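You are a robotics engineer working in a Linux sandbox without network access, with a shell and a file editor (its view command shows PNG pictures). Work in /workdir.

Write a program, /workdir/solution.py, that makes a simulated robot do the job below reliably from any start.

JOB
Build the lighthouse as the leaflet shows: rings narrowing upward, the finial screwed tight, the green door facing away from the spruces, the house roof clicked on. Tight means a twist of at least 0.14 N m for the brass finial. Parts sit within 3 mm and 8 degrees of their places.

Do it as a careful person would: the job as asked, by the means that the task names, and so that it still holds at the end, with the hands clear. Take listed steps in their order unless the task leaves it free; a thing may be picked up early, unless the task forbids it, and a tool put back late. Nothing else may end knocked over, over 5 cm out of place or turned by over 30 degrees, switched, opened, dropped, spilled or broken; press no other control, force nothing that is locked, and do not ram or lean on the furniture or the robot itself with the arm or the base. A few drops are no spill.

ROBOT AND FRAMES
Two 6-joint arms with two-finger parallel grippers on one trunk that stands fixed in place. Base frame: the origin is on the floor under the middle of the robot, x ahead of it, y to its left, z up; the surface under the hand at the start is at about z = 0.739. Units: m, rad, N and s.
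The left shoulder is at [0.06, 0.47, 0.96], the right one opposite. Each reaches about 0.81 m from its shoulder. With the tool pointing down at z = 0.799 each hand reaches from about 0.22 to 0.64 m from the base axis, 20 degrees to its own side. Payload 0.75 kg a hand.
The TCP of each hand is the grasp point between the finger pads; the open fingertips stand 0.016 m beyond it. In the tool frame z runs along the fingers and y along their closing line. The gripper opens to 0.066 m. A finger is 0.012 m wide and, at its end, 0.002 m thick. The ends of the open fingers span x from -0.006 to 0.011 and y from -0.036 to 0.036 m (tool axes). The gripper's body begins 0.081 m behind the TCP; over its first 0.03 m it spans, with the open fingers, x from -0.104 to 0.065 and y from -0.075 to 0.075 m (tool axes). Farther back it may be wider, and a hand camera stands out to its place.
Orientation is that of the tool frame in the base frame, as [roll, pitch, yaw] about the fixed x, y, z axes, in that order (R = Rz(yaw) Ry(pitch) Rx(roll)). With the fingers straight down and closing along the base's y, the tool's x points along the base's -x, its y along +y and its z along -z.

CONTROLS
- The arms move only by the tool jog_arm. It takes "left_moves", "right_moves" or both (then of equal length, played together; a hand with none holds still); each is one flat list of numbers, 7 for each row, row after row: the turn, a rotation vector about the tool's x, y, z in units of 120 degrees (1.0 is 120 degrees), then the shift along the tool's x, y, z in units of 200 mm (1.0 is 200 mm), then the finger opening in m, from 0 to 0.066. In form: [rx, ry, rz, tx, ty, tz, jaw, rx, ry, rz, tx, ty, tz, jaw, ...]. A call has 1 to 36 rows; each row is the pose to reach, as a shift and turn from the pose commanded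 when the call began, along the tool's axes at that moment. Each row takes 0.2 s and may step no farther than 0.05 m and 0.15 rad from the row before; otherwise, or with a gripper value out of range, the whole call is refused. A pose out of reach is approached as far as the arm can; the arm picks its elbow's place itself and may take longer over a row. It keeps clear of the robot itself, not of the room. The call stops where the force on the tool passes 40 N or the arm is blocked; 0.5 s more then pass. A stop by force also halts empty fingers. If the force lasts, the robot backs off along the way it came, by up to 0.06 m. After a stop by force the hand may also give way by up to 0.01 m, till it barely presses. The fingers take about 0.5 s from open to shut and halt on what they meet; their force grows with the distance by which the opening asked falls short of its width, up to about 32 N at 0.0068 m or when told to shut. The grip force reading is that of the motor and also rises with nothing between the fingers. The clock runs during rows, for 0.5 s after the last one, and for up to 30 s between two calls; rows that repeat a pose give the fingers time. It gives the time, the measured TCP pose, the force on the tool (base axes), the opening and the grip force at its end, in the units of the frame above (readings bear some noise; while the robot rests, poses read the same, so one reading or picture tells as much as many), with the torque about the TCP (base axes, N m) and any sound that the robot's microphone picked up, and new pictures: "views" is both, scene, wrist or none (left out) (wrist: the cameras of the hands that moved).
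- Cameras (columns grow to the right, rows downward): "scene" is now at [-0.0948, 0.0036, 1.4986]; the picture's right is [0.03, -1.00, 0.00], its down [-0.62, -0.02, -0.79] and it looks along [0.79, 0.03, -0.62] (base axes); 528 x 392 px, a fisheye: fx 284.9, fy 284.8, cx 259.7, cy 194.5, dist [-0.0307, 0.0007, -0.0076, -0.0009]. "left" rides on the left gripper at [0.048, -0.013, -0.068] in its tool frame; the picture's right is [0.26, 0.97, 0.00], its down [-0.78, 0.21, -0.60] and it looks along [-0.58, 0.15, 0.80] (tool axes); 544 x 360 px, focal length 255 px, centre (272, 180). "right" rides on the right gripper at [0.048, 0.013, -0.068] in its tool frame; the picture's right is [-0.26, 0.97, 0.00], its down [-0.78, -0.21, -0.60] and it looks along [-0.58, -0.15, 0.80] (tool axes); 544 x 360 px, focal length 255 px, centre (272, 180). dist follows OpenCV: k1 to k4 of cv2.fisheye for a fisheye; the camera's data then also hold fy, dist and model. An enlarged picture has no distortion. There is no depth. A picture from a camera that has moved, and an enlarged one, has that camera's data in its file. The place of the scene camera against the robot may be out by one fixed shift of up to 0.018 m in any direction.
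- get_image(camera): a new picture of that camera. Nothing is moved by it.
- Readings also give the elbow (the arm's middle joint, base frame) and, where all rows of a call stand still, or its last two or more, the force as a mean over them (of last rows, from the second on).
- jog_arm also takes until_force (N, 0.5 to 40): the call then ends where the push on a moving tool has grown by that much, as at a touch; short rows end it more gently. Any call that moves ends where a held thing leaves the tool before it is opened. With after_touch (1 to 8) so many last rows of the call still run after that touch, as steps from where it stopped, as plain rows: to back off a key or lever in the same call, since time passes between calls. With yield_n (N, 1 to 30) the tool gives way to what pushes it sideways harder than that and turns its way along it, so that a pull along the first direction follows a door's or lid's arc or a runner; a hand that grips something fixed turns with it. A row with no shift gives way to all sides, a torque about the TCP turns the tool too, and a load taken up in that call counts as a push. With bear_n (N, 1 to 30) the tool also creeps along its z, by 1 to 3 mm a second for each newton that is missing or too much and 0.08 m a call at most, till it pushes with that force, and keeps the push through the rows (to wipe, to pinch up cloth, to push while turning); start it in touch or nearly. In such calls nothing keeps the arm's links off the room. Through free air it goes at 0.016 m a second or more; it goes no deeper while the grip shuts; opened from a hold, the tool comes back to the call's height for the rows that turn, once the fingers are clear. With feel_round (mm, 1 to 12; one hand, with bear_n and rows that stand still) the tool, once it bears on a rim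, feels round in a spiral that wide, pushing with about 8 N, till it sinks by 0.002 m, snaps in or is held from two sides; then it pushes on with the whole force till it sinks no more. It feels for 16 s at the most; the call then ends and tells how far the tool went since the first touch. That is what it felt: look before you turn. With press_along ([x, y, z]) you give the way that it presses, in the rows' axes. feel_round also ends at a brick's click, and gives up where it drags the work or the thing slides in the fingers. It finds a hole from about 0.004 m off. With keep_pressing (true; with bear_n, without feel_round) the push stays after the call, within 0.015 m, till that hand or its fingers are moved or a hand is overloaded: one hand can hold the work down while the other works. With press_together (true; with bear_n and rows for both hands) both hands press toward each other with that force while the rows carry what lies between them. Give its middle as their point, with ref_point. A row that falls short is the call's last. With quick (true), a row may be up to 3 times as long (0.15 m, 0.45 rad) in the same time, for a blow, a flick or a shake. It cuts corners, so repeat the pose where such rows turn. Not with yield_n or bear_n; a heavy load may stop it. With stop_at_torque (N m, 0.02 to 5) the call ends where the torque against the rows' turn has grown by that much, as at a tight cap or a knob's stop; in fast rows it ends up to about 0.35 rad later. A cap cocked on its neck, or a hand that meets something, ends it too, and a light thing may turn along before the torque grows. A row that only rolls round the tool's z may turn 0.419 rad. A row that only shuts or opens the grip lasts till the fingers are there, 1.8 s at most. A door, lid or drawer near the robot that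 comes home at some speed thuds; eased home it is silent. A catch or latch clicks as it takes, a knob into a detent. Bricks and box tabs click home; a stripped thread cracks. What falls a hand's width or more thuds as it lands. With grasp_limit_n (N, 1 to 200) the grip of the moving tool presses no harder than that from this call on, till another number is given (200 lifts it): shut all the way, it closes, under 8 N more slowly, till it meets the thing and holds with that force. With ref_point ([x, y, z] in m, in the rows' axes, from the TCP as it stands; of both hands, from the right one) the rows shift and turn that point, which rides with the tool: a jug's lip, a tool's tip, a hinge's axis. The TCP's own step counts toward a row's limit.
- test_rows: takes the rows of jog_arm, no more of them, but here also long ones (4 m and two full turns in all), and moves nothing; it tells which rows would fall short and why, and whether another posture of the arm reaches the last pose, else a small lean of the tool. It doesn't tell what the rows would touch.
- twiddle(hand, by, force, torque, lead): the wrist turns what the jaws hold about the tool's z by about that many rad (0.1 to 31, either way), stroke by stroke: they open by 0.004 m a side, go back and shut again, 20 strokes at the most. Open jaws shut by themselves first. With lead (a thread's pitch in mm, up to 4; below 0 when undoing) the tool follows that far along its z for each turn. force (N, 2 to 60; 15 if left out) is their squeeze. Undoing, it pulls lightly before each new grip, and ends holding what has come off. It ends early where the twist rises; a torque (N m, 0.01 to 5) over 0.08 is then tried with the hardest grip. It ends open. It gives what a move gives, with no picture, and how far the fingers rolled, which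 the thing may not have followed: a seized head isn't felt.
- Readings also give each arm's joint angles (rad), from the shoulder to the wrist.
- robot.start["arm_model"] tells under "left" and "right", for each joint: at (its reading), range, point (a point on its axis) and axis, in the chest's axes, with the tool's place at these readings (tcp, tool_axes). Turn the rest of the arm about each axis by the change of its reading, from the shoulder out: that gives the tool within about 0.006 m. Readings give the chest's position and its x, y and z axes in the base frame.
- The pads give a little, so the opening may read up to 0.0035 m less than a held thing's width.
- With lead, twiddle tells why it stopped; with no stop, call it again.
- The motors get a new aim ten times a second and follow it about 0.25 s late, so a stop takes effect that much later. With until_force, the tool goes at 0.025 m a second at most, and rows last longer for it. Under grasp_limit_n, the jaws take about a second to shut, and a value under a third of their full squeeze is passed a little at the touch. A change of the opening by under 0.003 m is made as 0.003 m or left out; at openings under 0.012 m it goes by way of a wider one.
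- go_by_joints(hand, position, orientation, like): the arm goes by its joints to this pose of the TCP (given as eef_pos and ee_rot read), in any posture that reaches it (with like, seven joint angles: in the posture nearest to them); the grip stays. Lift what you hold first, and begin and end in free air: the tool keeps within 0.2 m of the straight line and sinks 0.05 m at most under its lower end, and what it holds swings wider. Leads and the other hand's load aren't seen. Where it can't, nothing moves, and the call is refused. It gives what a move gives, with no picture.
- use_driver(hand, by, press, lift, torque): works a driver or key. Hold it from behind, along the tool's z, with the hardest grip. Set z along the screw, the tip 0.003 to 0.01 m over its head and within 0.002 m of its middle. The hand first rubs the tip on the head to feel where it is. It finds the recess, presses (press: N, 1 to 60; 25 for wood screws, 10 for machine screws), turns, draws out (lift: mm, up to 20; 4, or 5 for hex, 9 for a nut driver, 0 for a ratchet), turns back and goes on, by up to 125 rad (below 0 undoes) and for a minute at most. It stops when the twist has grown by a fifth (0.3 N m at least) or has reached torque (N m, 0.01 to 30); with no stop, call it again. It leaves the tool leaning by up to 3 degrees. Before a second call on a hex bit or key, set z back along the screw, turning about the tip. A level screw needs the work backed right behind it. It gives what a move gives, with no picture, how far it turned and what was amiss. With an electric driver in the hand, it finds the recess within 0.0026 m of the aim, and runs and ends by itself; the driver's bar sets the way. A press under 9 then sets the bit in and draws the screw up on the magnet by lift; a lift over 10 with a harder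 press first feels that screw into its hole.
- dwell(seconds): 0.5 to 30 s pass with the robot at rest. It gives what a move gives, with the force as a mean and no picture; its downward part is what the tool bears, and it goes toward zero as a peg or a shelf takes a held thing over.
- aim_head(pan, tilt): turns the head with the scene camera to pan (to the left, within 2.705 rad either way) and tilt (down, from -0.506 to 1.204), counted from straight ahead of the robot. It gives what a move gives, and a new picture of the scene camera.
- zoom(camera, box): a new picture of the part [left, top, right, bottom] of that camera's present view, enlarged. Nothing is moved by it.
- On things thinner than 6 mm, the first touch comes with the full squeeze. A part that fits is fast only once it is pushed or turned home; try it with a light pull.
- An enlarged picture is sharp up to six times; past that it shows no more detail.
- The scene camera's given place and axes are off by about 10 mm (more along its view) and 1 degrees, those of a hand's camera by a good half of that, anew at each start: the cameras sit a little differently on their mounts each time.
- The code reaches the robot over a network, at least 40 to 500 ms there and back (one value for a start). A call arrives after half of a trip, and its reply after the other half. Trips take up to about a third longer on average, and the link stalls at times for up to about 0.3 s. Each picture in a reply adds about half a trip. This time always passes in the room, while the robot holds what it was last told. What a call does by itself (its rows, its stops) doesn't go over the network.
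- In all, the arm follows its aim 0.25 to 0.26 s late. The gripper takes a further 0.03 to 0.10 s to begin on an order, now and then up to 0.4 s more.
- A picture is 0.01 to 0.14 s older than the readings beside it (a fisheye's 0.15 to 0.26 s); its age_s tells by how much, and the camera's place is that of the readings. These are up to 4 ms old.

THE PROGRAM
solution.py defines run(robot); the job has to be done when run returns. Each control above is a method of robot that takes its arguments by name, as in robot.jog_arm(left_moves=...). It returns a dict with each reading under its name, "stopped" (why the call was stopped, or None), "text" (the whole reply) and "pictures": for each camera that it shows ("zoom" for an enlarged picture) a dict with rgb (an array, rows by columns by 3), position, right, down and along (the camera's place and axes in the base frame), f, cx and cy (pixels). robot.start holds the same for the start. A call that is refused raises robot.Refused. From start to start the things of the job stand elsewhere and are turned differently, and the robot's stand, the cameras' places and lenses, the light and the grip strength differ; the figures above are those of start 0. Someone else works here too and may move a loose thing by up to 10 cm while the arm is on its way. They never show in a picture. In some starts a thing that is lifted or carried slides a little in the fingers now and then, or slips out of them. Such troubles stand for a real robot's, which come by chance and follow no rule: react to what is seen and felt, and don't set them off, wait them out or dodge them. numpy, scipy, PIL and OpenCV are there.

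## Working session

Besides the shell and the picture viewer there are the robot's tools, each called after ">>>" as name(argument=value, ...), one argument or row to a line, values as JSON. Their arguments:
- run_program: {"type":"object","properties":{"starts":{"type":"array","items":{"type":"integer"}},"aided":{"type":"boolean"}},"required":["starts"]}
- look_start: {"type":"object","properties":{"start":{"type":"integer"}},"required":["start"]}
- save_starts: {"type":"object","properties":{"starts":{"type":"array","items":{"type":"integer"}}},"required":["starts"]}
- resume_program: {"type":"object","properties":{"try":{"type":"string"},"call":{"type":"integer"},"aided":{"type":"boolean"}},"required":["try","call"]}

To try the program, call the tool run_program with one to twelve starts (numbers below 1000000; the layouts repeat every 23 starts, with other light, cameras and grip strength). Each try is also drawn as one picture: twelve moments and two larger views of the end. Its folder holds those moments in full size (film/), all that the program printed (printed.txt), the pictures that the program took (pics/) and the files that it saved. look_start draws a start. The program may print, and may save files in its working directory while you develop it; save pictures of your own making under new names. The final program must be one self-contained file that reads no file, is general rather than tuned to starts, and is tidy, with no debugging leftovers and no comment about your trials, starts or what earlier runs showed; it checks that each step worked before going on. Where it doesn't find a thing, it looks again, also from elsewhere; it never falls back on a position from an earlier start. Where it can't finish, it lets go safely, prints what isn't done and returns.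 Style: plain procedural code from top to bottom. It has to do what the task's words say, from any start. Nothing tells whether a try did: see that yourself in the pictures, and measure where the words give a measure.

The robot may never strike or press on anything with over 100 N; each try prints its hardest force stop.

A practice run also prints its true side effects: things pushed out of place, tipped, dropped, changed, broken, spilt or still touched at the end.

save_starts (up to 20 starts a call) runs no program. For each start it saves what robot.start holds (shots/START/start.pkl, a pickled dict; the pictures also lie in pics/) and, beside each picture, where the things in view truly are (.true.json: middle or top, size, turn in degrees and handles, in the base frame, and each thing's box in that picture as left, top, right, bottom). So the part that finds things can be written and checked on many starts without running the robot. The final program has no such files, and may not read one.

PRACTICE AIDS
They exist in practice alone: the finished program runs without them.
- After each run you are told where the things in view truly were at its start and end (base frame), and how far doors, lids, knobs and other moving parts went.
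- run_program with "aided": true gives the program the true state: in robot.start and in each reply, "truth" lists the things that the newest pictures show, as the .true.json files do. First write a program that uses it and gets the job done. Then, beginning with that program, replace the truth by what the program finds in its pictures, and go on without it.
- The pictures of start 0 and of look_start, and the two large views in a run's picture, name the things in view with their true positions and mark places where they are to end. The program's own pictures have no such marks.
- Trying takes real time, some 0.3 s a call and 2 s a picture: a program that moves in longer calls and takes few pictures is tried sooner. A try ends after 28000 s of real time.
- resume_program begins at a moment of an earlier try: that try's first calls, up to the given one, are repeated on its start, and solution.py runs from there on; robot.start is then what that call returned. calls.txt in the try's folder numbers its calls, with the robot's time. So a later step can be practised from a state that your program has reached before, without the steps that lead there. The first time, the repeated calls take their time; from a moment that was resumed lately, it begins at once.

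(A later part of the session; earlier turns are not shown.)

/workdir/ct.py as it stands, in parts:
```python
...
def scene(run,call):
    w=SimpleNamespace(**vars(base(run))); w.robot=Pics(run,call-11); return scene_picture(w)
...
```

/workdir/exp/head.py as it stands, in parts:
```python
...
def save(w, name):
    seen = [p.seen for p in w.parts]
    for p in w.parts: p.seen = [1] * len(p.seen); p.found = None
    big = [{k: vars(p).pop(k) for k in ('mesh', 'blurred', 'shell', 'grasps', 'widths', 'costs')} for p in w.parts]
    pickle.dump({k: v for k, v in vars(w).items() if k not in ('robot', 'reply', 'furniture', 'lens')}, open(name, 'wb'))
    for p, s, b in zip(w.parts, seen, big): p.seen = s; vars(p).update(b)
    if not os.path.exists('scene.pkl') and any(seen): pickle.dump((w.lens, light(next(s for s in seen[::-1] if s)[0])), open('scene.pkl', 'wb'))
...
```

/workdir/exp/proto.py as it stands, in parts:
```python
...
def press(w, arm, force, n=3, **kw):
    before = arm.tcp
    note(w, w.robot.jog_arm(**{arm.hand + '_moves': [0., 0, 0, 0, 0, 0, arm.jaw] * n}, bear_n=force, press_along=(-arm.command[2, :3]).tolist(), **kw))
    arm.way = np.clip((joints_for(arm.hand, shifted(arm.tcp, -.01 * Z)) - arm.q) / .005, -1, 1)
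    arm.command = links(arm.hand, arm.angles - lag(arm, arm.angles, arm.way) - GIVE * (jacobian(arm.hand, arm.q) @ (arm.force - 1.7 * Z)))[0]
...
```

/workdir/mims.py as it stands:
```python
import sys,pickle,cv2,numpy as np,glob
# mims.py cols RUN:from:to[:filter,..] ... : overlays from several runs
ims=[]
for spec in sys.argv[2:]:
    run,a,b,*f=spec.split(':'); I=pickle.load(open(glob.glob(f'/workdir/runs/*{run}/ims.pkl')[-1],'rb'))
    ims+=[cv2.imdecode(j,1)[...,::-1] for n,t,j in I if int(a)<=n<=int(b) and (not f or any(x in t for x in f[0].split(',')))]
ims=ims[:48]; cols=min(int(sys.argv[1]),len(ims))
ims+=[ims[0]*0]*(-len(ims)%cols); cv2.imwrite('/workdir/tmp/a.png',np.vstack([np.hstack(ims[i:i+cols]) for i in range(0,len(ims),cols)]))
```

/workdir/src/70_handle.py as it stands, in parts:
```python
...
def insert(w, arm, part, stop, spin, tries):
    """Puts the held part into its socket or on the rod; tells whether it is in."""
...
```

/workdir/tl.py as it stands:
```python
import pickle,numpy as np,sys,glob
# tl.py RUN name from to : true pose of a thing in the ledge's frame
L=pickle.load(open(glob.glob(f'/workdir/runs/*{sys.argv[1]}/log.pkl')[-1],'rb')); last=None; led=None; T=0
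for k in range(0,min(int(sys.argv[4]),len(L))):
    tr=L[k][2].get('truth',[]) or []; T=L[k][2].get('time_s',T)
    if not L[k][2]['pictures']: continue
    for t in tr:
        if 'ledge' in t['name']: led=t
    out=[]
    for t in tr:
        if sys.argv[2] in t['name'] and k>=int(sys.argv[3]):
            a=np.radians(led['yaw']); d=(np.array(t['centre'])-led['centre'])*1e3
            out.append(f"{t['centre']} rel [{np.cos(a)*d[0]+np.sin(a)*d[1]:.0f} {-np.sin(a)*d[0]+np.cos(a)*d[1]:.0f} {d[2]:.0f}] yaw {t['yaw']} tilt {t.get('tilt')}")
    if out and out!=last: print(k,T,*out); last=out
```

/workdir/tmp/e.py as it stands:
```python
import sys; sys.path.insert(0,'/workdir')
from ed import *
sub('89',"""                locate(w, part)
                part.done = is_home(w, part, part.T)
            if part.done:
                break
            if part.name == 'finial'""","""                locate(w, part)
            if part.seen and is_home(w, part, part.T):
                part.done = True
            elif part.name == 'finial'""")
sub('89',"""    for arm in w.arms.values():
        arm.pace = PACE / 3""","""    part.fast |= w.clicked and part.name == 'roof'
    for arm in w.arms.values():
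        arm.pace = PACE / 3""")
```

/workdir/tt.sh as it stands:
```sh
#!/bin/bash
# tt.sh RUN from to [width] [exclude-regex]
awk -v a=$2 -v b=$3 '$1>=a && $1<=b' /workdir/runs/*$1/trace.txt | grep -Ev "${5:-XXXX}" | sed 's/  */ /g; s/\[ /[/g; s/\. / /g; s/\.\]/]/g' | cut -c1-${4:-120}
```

View /workdir/tmp/a.png

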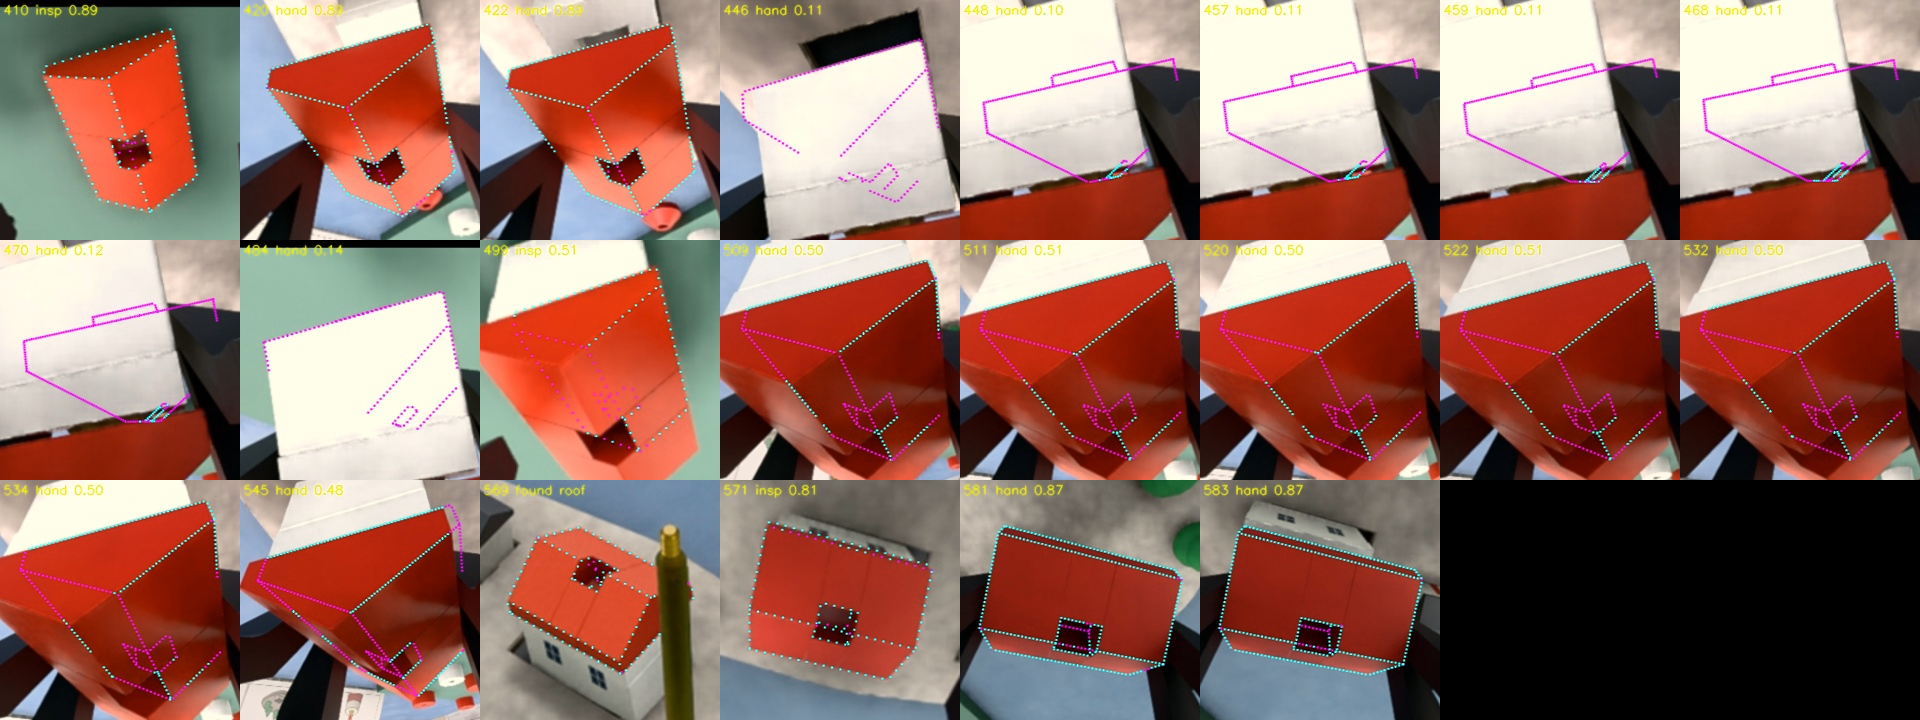

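```bash
cd /workdir && for f in runs/0{19,20,21}*/trace.txt; do echo -n "${f:5:12} "; grep -A1 "heard: snap" $f | grep "let go\| on " | sed 's/  */ /g' | cut -c1-90; done; ./tt.sh 021_start10 1367 1420 120; ./tt.sh 021_start10 1420 1700 100 "None|PRINT|sits" | head -30; python3 mims.py 8 021_start10:1367:1700
```

```text
019_start0/t 349 on -4.3 [ 1.1 1.3 -8.4] lag 14.6 F [-3.7 -5.1 16.6]
019_start3/t 019_start5/t 373 on -4.6 [ 0.5 0.1 -7.2] lag 6.4 F [-2.1 0.1 10.8]
019_start7/t 379 on -4.7 [ 3.6 4.3 -6.4] lag 21.4 F [-1.7 -4.3 18. ]
020_start2/t 449 on -4.9 [ 6. 12.2 -10.1] lag 42.4 F [-5.9 -7.2 26.3]
020_start4/t 455 on -4.6 [ 0.6 0.8 -8.2] lag 14.7 F [-4.9 -7.3 23.3]
020_start6/t 576 on -5.3 [ 4. 5.1 -8.1] lag 23.5 F [-5.4 -6.4 18.8]
020_start9/t 360 on -5.0 [ 4.9 7.5 -8.7] lag 25.8 F [-4.7 -2.6 19.8]
021_start1/t 464 on -4.9 [-0.2 0.8 -8.8] lag 10.9 F [-3.8 -5.2 15.3]
021_start10/ 904 on -4.0 [ -1. -0.6 -13.5] lag 14.1 F [-5.6 7.3 18.8]
021_start11/ 456 on -4.3 [ 0.2 0.7 -8.3] lag 8.5 F [-4.2 -5.4 12.7]
021_start8/t 409 on -3.1 [ 6.1 4.9 -9.2] lag 23.1 F [-5. -3.8 23.7]
1367 sits True [-0.3 -0.4 0.1] [0.3 0 -120.2]
1367 confirm True [0.81, 0.91]
1367 ===== finial 3443s
1367 sits False [72 -305.8 -205.3] [0 -0 -57.3]
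1367 plan finial 1.5 g0.3r15>15G0
1369 inspect [-0.5 1.7 2.1] [-0 -0 9.4] 0.89 tilt 0
1369 plan finial 1.2 g0.5r-8>-7G0
1371 inspect [0.4 -0.3 -1.9] [-0 0 2.1] 0.89 tilt 0
1371 plan finial 1.5 g0.3r15>15G0
1377 grip 0.0 () gap 18.9 off [-0.9 0.5 0.2] F [0.9 1 4.3]
1378 on 15.0 [73.8 -300.4 -192.2] lag 0.7 F [2.2 2.3 -3.6]
1379 on 25.0 [76.2 -299.3 -168.5] lag -0.7 F [-0.8 0.1 -3.1]
1381 inhand [0.2 -1.3 2.8] [4.3 -28.2 1.2] 0.73
1381 seat [-0.7 1.7 4.2] [-0.2 -0 0.2] [(20, 0.68), (127, 0.89), (190, 0.7)]
1384 inhand [-1.5 -0.6 4 ] [0.8 -5.2 0.2] 0.64
1384 seat [-0.3 1.2 1.1] [-0.3 -0.1 0.1] [(0, 0.0), (38, 0.89), (140, 0.71)]
1384 enter q [1.39, 0.66, 1.0, -0.76, 1.51, -1.61] give 1.11
1387 appr [0.5 0.4 2.7] aim [0 0] rot [0 0 -0] F [0.6 4.7 0.7]
1388 on -2.3 [0 -1.1 -3.8] lag -4.1 F [-0.8 1.9 1.4]
1389 on -2.2 [-0 -0.7 -6.3] lag -4.4 F [-1.6 -5.2 -1.7]
1390 on -2.2 [0.1 -0.9 -7.3] lag -3.0 F [0.2 -3.1 0.1]
1390 let go [0.1 -0.9 -3 ] rot [-0.2 0.3 0.2] F [0.2 -3.1 0.1] M [0.03, 0.01, 0.0] roll -0.021 gap 18.9 grip 32.5
1392 ~ jog_arm heard: thud
1392 grip 0.048891488440085076 () gap 49.1 off [-0.5 -0.1 0.4] F [-0 0.5 0.7]
1393 sits True [0 0 0] [0 -0 120]
1393 saved
1393 stroke left lean 0 angle 300 [-1.06, 0.54, 1.12, 0.0, 1.48, -2.63]
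1398 PRINT finial: it is not on the stud
1416 found house None
1416 found finial None
1418 found house None
1418 found finial None
1420 inspect [1 0.3 -3.2] [-0.3 1 0.8] 0.60 tilt 90
1420 inspect [0.1 -0 -3.2] [0.2 -0.1 -2.5] 0.62 tilt 89
1420 inspect [0.4 1 -4 ] [2.2 -0.3 -2.4] 0.62 tilt 89
1420 inspect [0.2 0.5 -3 ] [1.3 -0.3 -2 ] 0.62 tilt 89
1420 found house None
1420 found finial None
1420 inspect [1 0.3 -3.2] [-0.3 1 0.8] 0.60 tilt 90
1420 inspect [0.1 -0 -3.2] [0.2 -0.1 -2.5] 0.62 tilt 89
1420 inspect [0.4 1 -4 ] [2.2 -0.3 -2.4] 0.62 tilt 89
1420 inspect [0.2 0.5 -3 ] [1.3 -0.3 -2 ] 0.62 tilt 89
1422 inspect [-0.2 0.2 1 ] [3.6 0.6 -0.2] 0.68 tilt 90
1422 inspect [-0.2 0.1 0.8] [3.6 0.6 0.4] 0.68 tilt 90
1422 inspect [0 -0.7 -0.8] [3.6 1.2 0.9] 0.69 tilt 90
1422 inspect [-0.1 -0.6 -0.3] [4.5 0.6 0.1] 0.68 tilt 90
1422 inspect [-0.4 1.2 2.3] [-1.9 -0.2 -0.2] 0.72 tilt 173
1422 inspect [0.9 12.1 11.5] [-76.8 -68.6 63.9] 0.77 tilt 86
1422 found house [686.4 294.7 763.2] tilt 86 0.77
1463 inspect [11.8 -0.4 -19.8] [-126.6 12.6 -122.4] 0.57 tilt 167
1463 inspect [0.8 0.3 -4.1] [-0 1 -1] 0.59 tilt 92
1465 inspect [0 -1 -0.6] [5.5 1 -0.2] 0.74 tilt 90
1465 inspect [-0.2 0.8 1.1] [-1.4 0.1 0.2] 0.75 tilt 88
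1465 found house [671 267.8 755.9] tilt 88 0.75
1506 inspect [0.8 -1.2 -6.3] [-2.7 1.9 -2.6] 0.57 tilt 90
1506 inspect [2.3 -1.4 -11.4] [-5.1 3.9 -0.9] 0.57 tilt 90
1506 inspect [-4 4 -7.9] [-62.4 83.7 -83.2] 0.57 tilt 90
1508 inspect [-0 -0.5 -0.5] [3 0.4 -0.5] 0.68 tilt 90
1508 inspect [0.1 -0.9 -1 ] [3.8 0.4 -0.3] 0.68 tilt 90
1508 inspect [-0.1 -0.1 0.3] [2.6 0.4 -0.3] 0.68 tilt 90
1508 inspect [0.1 -0.8 -0.8] [3.6 0.4 -0.5] 0.68 tilt 90
1508 inspect [-0.2 0.7 1.5] [0.8 0 0.1] 0.69 tilt 173
1508 inspect [-0.4 1 2.9] [2.6 134.2 119 ] 0.69 tilt 90
1508 inspect [-0.1 0.9 1.1] [-2.5 -0.1 -0.4] 0.71 tilt 97
1508 inspect [0 -0.2 -0.2] [-0.8 0.3 0.2] 0.75 tilt 135
1508 found house [697.3 290 773.2] tilt 135 0.75
1551 inspect [-0.4 1.4 2.4] [-0.8 -0 -0 ] 0.76 tilt 84
1551 found house [698.2 293.9 753.3] tilt 84 0.76
```

View /workdir/tmp/a.png

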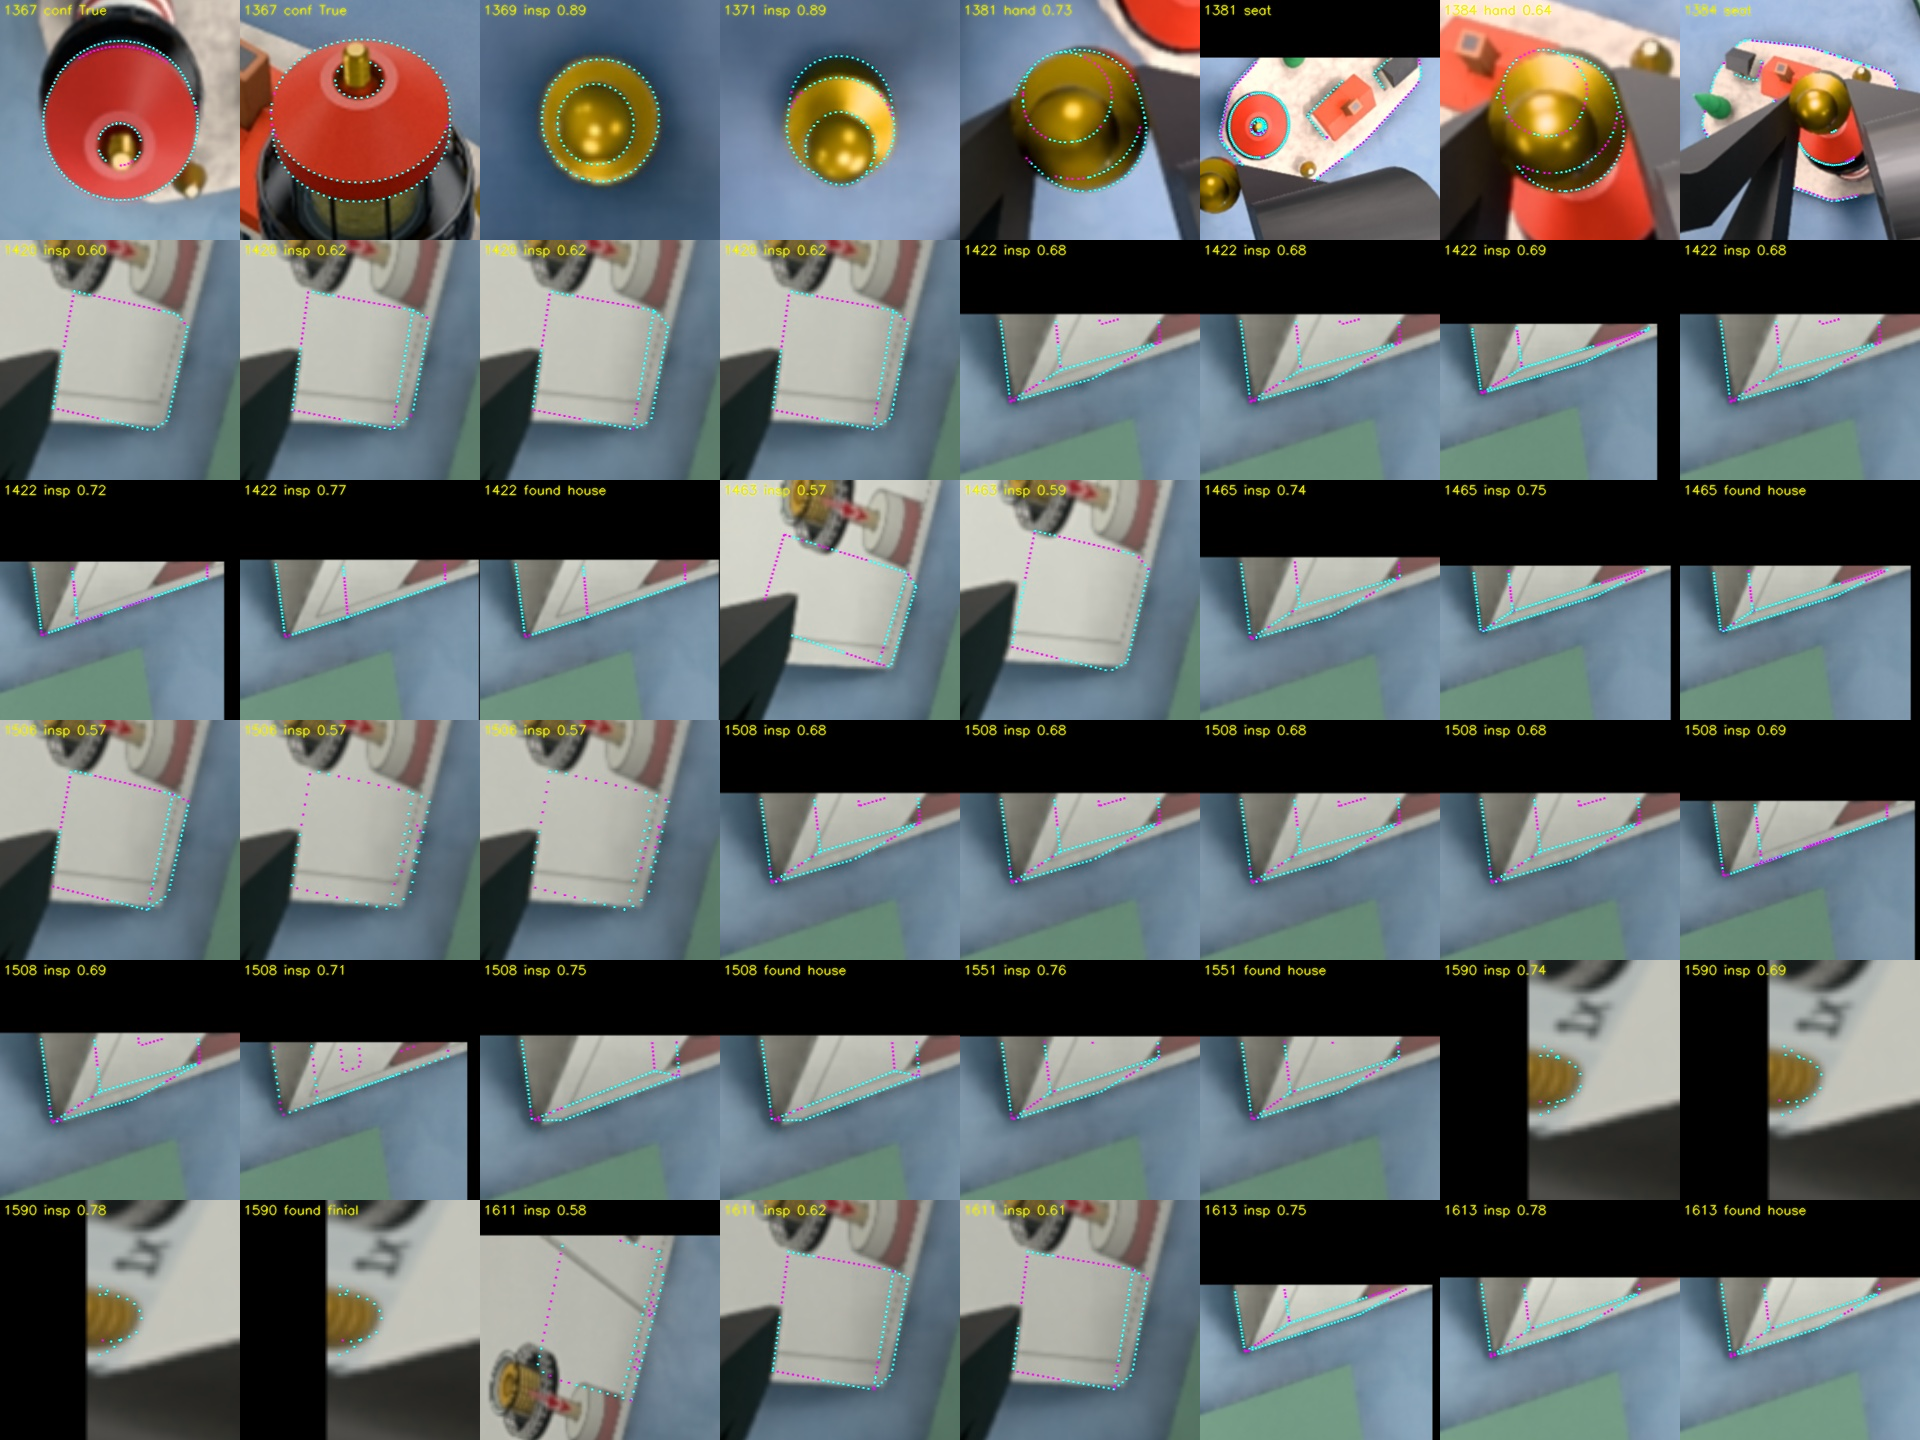

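```bash
cd /workdir
cat > tmp/sc.py <<'EOF'
import sys; sys.path.insert(0,'/workdir')
from ct import *
pic=scene(sys.argv[1],int(sys.argv[2])); Image.fromarray(np.uint8(pic['rgb'].clip(0,255))).resize((1600,576)).save('/workdir/tmp/b.png')
EOF
python3 tmp/sc.py 021_start10 1416; python3 mims.py 8 $(for r in 019_start0 019_start7 021_start1 021_start8 021_start11; do k=$(grep "===== finial" runs/$r/trace.txt | head -1 | cut -d' ' -f1); echo $r:$k:9999:hand; done); grep -h "inhand" runs/0{19,20,21}*/trace.txt | wc -l; for f in runs/0{19,20,21}*/trace.txt; do awk -v f=${f:5:11} '/=====/{p=$3" "$4} /inhand/{s=$0; gsub(/[][]/," ",s); split(s,a," "); r=sqrt(a[6]^2+a[7]^2+a[8]^2); d=sqrt(a[3]^2+a[4]^2+a[5]^2); if (r>7||d>5) printf "%s %s %s d%.0f r%.0f s%s; ", f,p,$1,d,r,a[9]}' $f; done
```

```text
716
019_start0/ gallery 1416s 669 d8 r1 s0.84; 019_start0/ window 1617s 754 d8 r1 s0.46; 019_start0/ window 1617s 757 d9 r12 s0.52; 019_start3/ bell post 701 d6 r25 s0.71; 019_start3/ bell post 709 d3 r19 s0.61; 019_start3/ large red 1070 d10 r5 s0.92; 019_start5/ shed 301s 200 d3 r16 s0.81; 019_start5/ chimney 703s 409 d4 r43 s0.78; 019_start5/ chimney 703s 411 d15 r14 s0.69; 019_start5/ chimney 703s 424 d3 r10 s0.48; 019_start7/ roof 634s 366 d8 r2 s0.88; 020_start2/ bell post 318 d5 r2 s0.61; 020_start2/ chimney 863s 521 d5 r4 s0.63; 020_start2/ chimney 863s 541 d5 r4 s0.59; 020_start2/ chimney 863s 553 d5 r3 s0.58; 020_start2/ window 2333s 960 d8 r8 s0.76; 020_start2/ window 2333s 963 d6 r7 s0.66; 020_start4/ shed 595s 334 d5 r9 s0.76; 021_start1/ roof 835s 452 d7 r0 s0.86; 021_start1/ medium white 674 d8 r66 s0.87; 021_start1/ small red 776 d10 r66 s0.94; 021_start10 roof 822s 509 d17 r5 s0.50; 021_start10 roof 822s 545 d15 r3 s0.48; 021_start10 chimney 1926s 937 d2 r7 s0.83; 021_start10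 finial 3443s 1381 d3 r29 s0.73; 021_start11 roof 845s 444 d5 r3 s0.90; 021_start8/ large red 590 d3 r31 s0.92; 
```

View /workdir/tmp/b.png

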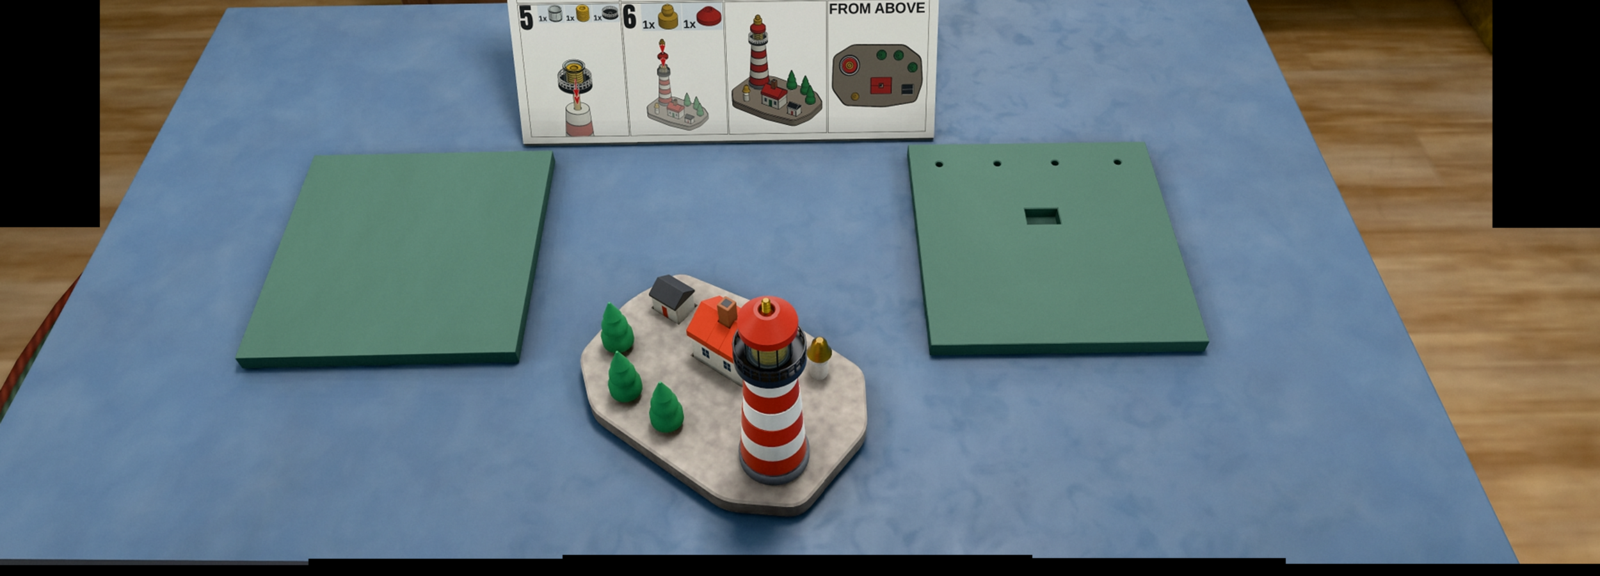

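View /workdir/tmp/a.png

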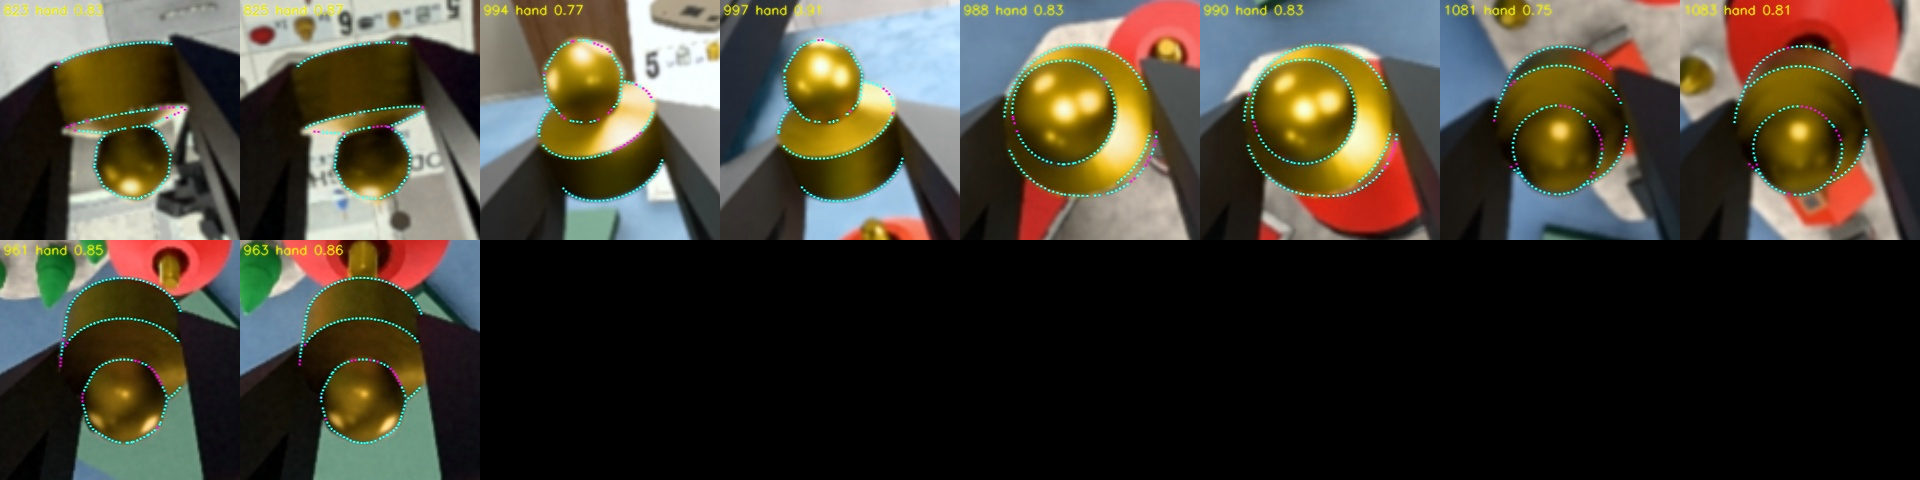

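```bash
cd /workdir && grep -h caught runs/0*/trace.txt | cut -c1-60 | head; ./tt.sh 021_start1 643 700 100; python3 tl.py 021_start1 "medium white" 650 746
```

```text
158 caught True []
153 caught False []
166 caught False []
180 caught True []
152 caught True []
134 caught False []
144 caught False []
154 caught False []
168 caught False []
178 caught False []
643 sits True [0.2 0.1 -0.5] [-0.5 0.3 44.4]
643 confirm True [0.96, 0.95]
643 ===== medium white ring 1276s
643 sits False [-60.7 242.5 -81.6] [-46.3 -16.2 141.5]
643 plan medium white ring 0.9 g0.0l-1>-37G0
646 inspect [-0.3 -0.6 1.1] [2.2 -0.4 -2.9] 0.83 tilt 37
646 plan medium white ring 0.9 g0.0l-2>-37G0
652 grip 0.0 () gap 40.8 off [-0.1 1.3 -0.7] F [-0.8 0.2 2.3]
653 on 15.0 [-64.5 236.3 -175.3] lag 1.3 F [0.2 -0.8 -1.6]
654 on 25.0 [-63.5 234.8 -150 ] lag 1.7 F [-0.3 0.5 -2.9]
656 inhand [-0.7 0.1 1.2] [-1.1 -0.5 0.8] 0.75
656 seat [1.7 -1.3 -0.6] [0.3 0.1 0.1] [(34, 0.95), (0, 0.0), (20, 0.92)]
658 inhand [0.1 0.1 -0.1] [1 -0.1 -0.7] 0.88
658 seat [-0.1 -4.5 -2.3] [0.3 -0.8 0 ] [(95, 0.91), (0, 0.0), (91, 0.94)]
658 enter q [-0.67, 0.45, 1.32, -0.57, 0.98, 1.03] give 1.26
661 appr [1.3 -0.9 10.6] aim [0 0] rot [-1 -0.4 0.5] F [1.8 -0.3 14.6]
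662 on 0.0 [-0.4 -0.5 9 ] lag 6.5 F [0.4 0.3 11.6]
665 appr [0 -0.6 9 ] aim [1.2 0.2] rot [-0.5 -0 -0.2] F [-3 2.9 13.8]
666 on 0.0 [0.3 0.6 -0.6] lag -3.1 F [-3 4.6 9.8]
669 appr [-0.6 0.3 0.4] aim [-1.1 -0.1] rot [0.2 -0.2 0.1] F [3.9 -2.9 -0.3]
670 on -2.5 [-0 -0.3 -0.2] lag -0.2 F [-0.2 0.1 4.4]
671 on 0.0 [-0.3 1 -0.5] lag -0.5 F [1.1 -1 3.8]
673 on 14.4 [-0.3 0.1 25.2] lag -1.2 F [0.2 0.1 -2.4]
674 inhand [-7.4 0.1 1.4] [-0 66.3 -0.2] 0.87
674 seat [0.4 -2.4 -0.8] [-0.3 0.1 0 ] [(106, 0.96), (0, 0.0), (105, 0.95)]
676 inhand [-0.3 0 0.3] [0 0.4 0 ] 0.65
676 seat [-0.1 -2.2 1.4] [0.1 0 0 ] [(59, 0.97), (0, 0.0), (58, 0.99)]
676 enter q [-0.48, 0.79, 1.55, -1.95, 1.51, 2.38] give 1.26
679 appr [-1.1 0.1 2 ] aim [0 0] rot [-0 -0 0.1] F [0.8 -1.2 0.7]
680 on -2.5 [0.2 0.9 0.9] lag 1.0 F [-1.9 0.6 2.4]
681 on 0.0 [1.2 1.8 -1.4] lag -1.4 F [-3.3 1.3 0.8]
682 on -2.5 [0.4 0.9 -2.8] lag -0.2 F [-3.3 1.3 1.1]
683 on -2.5 [0.2 0.5 -4.3] lag 0.7 F [-4.2 3 1.3]
684 on -2.5 [0.3 0.5 -4.4] lag 3.2 F [-4.7 5.9 3.4]
685 on -2.5 [0.3 0.6 -4.5] lag 5.6 F [-5.6 5.2 5 ]
686 on -2.5 [0 0.9 -10.2] lag 2.4 F [-2.4 2 1.1]
687 grip 0.0 (8,) gap 41.3 off [-0.2 -0.3 -0.9] F [-2.9 1.8 1.5]
688 on -73.9 [0.1 0.8 -85.4] lag 1.1 F [-4.5 3 2.4]
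688 let go [0.2 0.8 1.1] rot [-0.2 0.1 0.1] F [-4.5 3 2.4] M [0.08, 0.02, 0.04] roll 0.023 gap 41.3 
690 grip 0.066 () gap 66.0 off [0.2 -0.4 0.1] F [0.5 -0.4 -1 ]
691 plan medium white ring 0.6 g0.0r-37>-37G0
695 inspect [0.8 -1.1 -0.7] [0 -0 0.4] 0.94 tilt 0
695 plan medium white ring 0.7 g0.0r-38>-37G0
656 1284.7 [0.423, 0.071, 1.019] rel [-78 1 175] yaw 66.0 tilt 1
658 1289.7 [0.437, 0.044, 0.981] rel [-74 31 137] yaw -9.0 tilt 0
674 1323.5 [0.438, 0.035, 0.977] rel [-69 39 133] yaw -1.0 tilt 67
676 1329.6 [0.437, 0.047, 0.97] rel [-75 28 126] yaw -25.0 tilt 1
695 1372.8 [0.437, 0.045, 0.838] rel [-74 30 -6] yaw -24.0 tilt 0
705 1391.5 [0.42, 0.021, 1.018] rel [-48 37 174] yaw -17.0 tilt 1
707 1394.5 [0.437, 0.046, 0.981] rel [-76 26 137] yaw 14.0 tilt 1
717 1412.6 [0.439, 0.045, 0.981] rel [-78 28 137] yaw 15.0 tilt 5
719 1415.2 [0.437, 0.044, 0.985] rel [-75 28 141] yaw 30.0 tilt 1
726 1425.7 [0.44, 0.045, 0.984] rel [-78 29 140] yaw 31.0 tilt 6
728 1430.2 [0.434, 0.046, 0.981] rel [-74 25 137] yaw -29.0 tilt 1
742 1456.6 [0.438, 0.043, 0.838] rel [-76 29 -6] yaw -29.0 tilt 0
```

```bash
cd /workdir && wc src/*.py && cat mk.sh
```

```text
    78    276   2041 src/10_geometry.py
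    95    615   4170 src/20_mesh.py
   164   1457   9380 src/22_kit.py
    48    325   2435 src/25_colour.py
   188   1476  10325 src/30_fit.py
    71    488   2980 src/40_arm.py
   102    728   5136 src/42_room.py
   136    796   6393 src/45_motion.py
   197   1265   9296 src/50_survey.py
   198   1644  11365 src/52_parts.py
   126    742   6256 src/55_calibrate.py
   161   1235   8672 src/60_plan.py
   273   1785  12673 src/70_handle.py
    94    593   3999 src/75_screw.py
    85    579   4470 src/80_tow.py
    75    300   2712 src/89_world.py
  2091  14304 102303 total
#!/bin/bash
# mk.sh [exp] : build solution.py from src (+ exp/head.py + exp/NAME.py)
cd /workdir; cat src/*.py > solution.py
[ -n "$1" ] && cat exp/head.py $(for e in "$@"; do echo exp/$e.py; done) >> solution.py
python3 -c "import solution"
```

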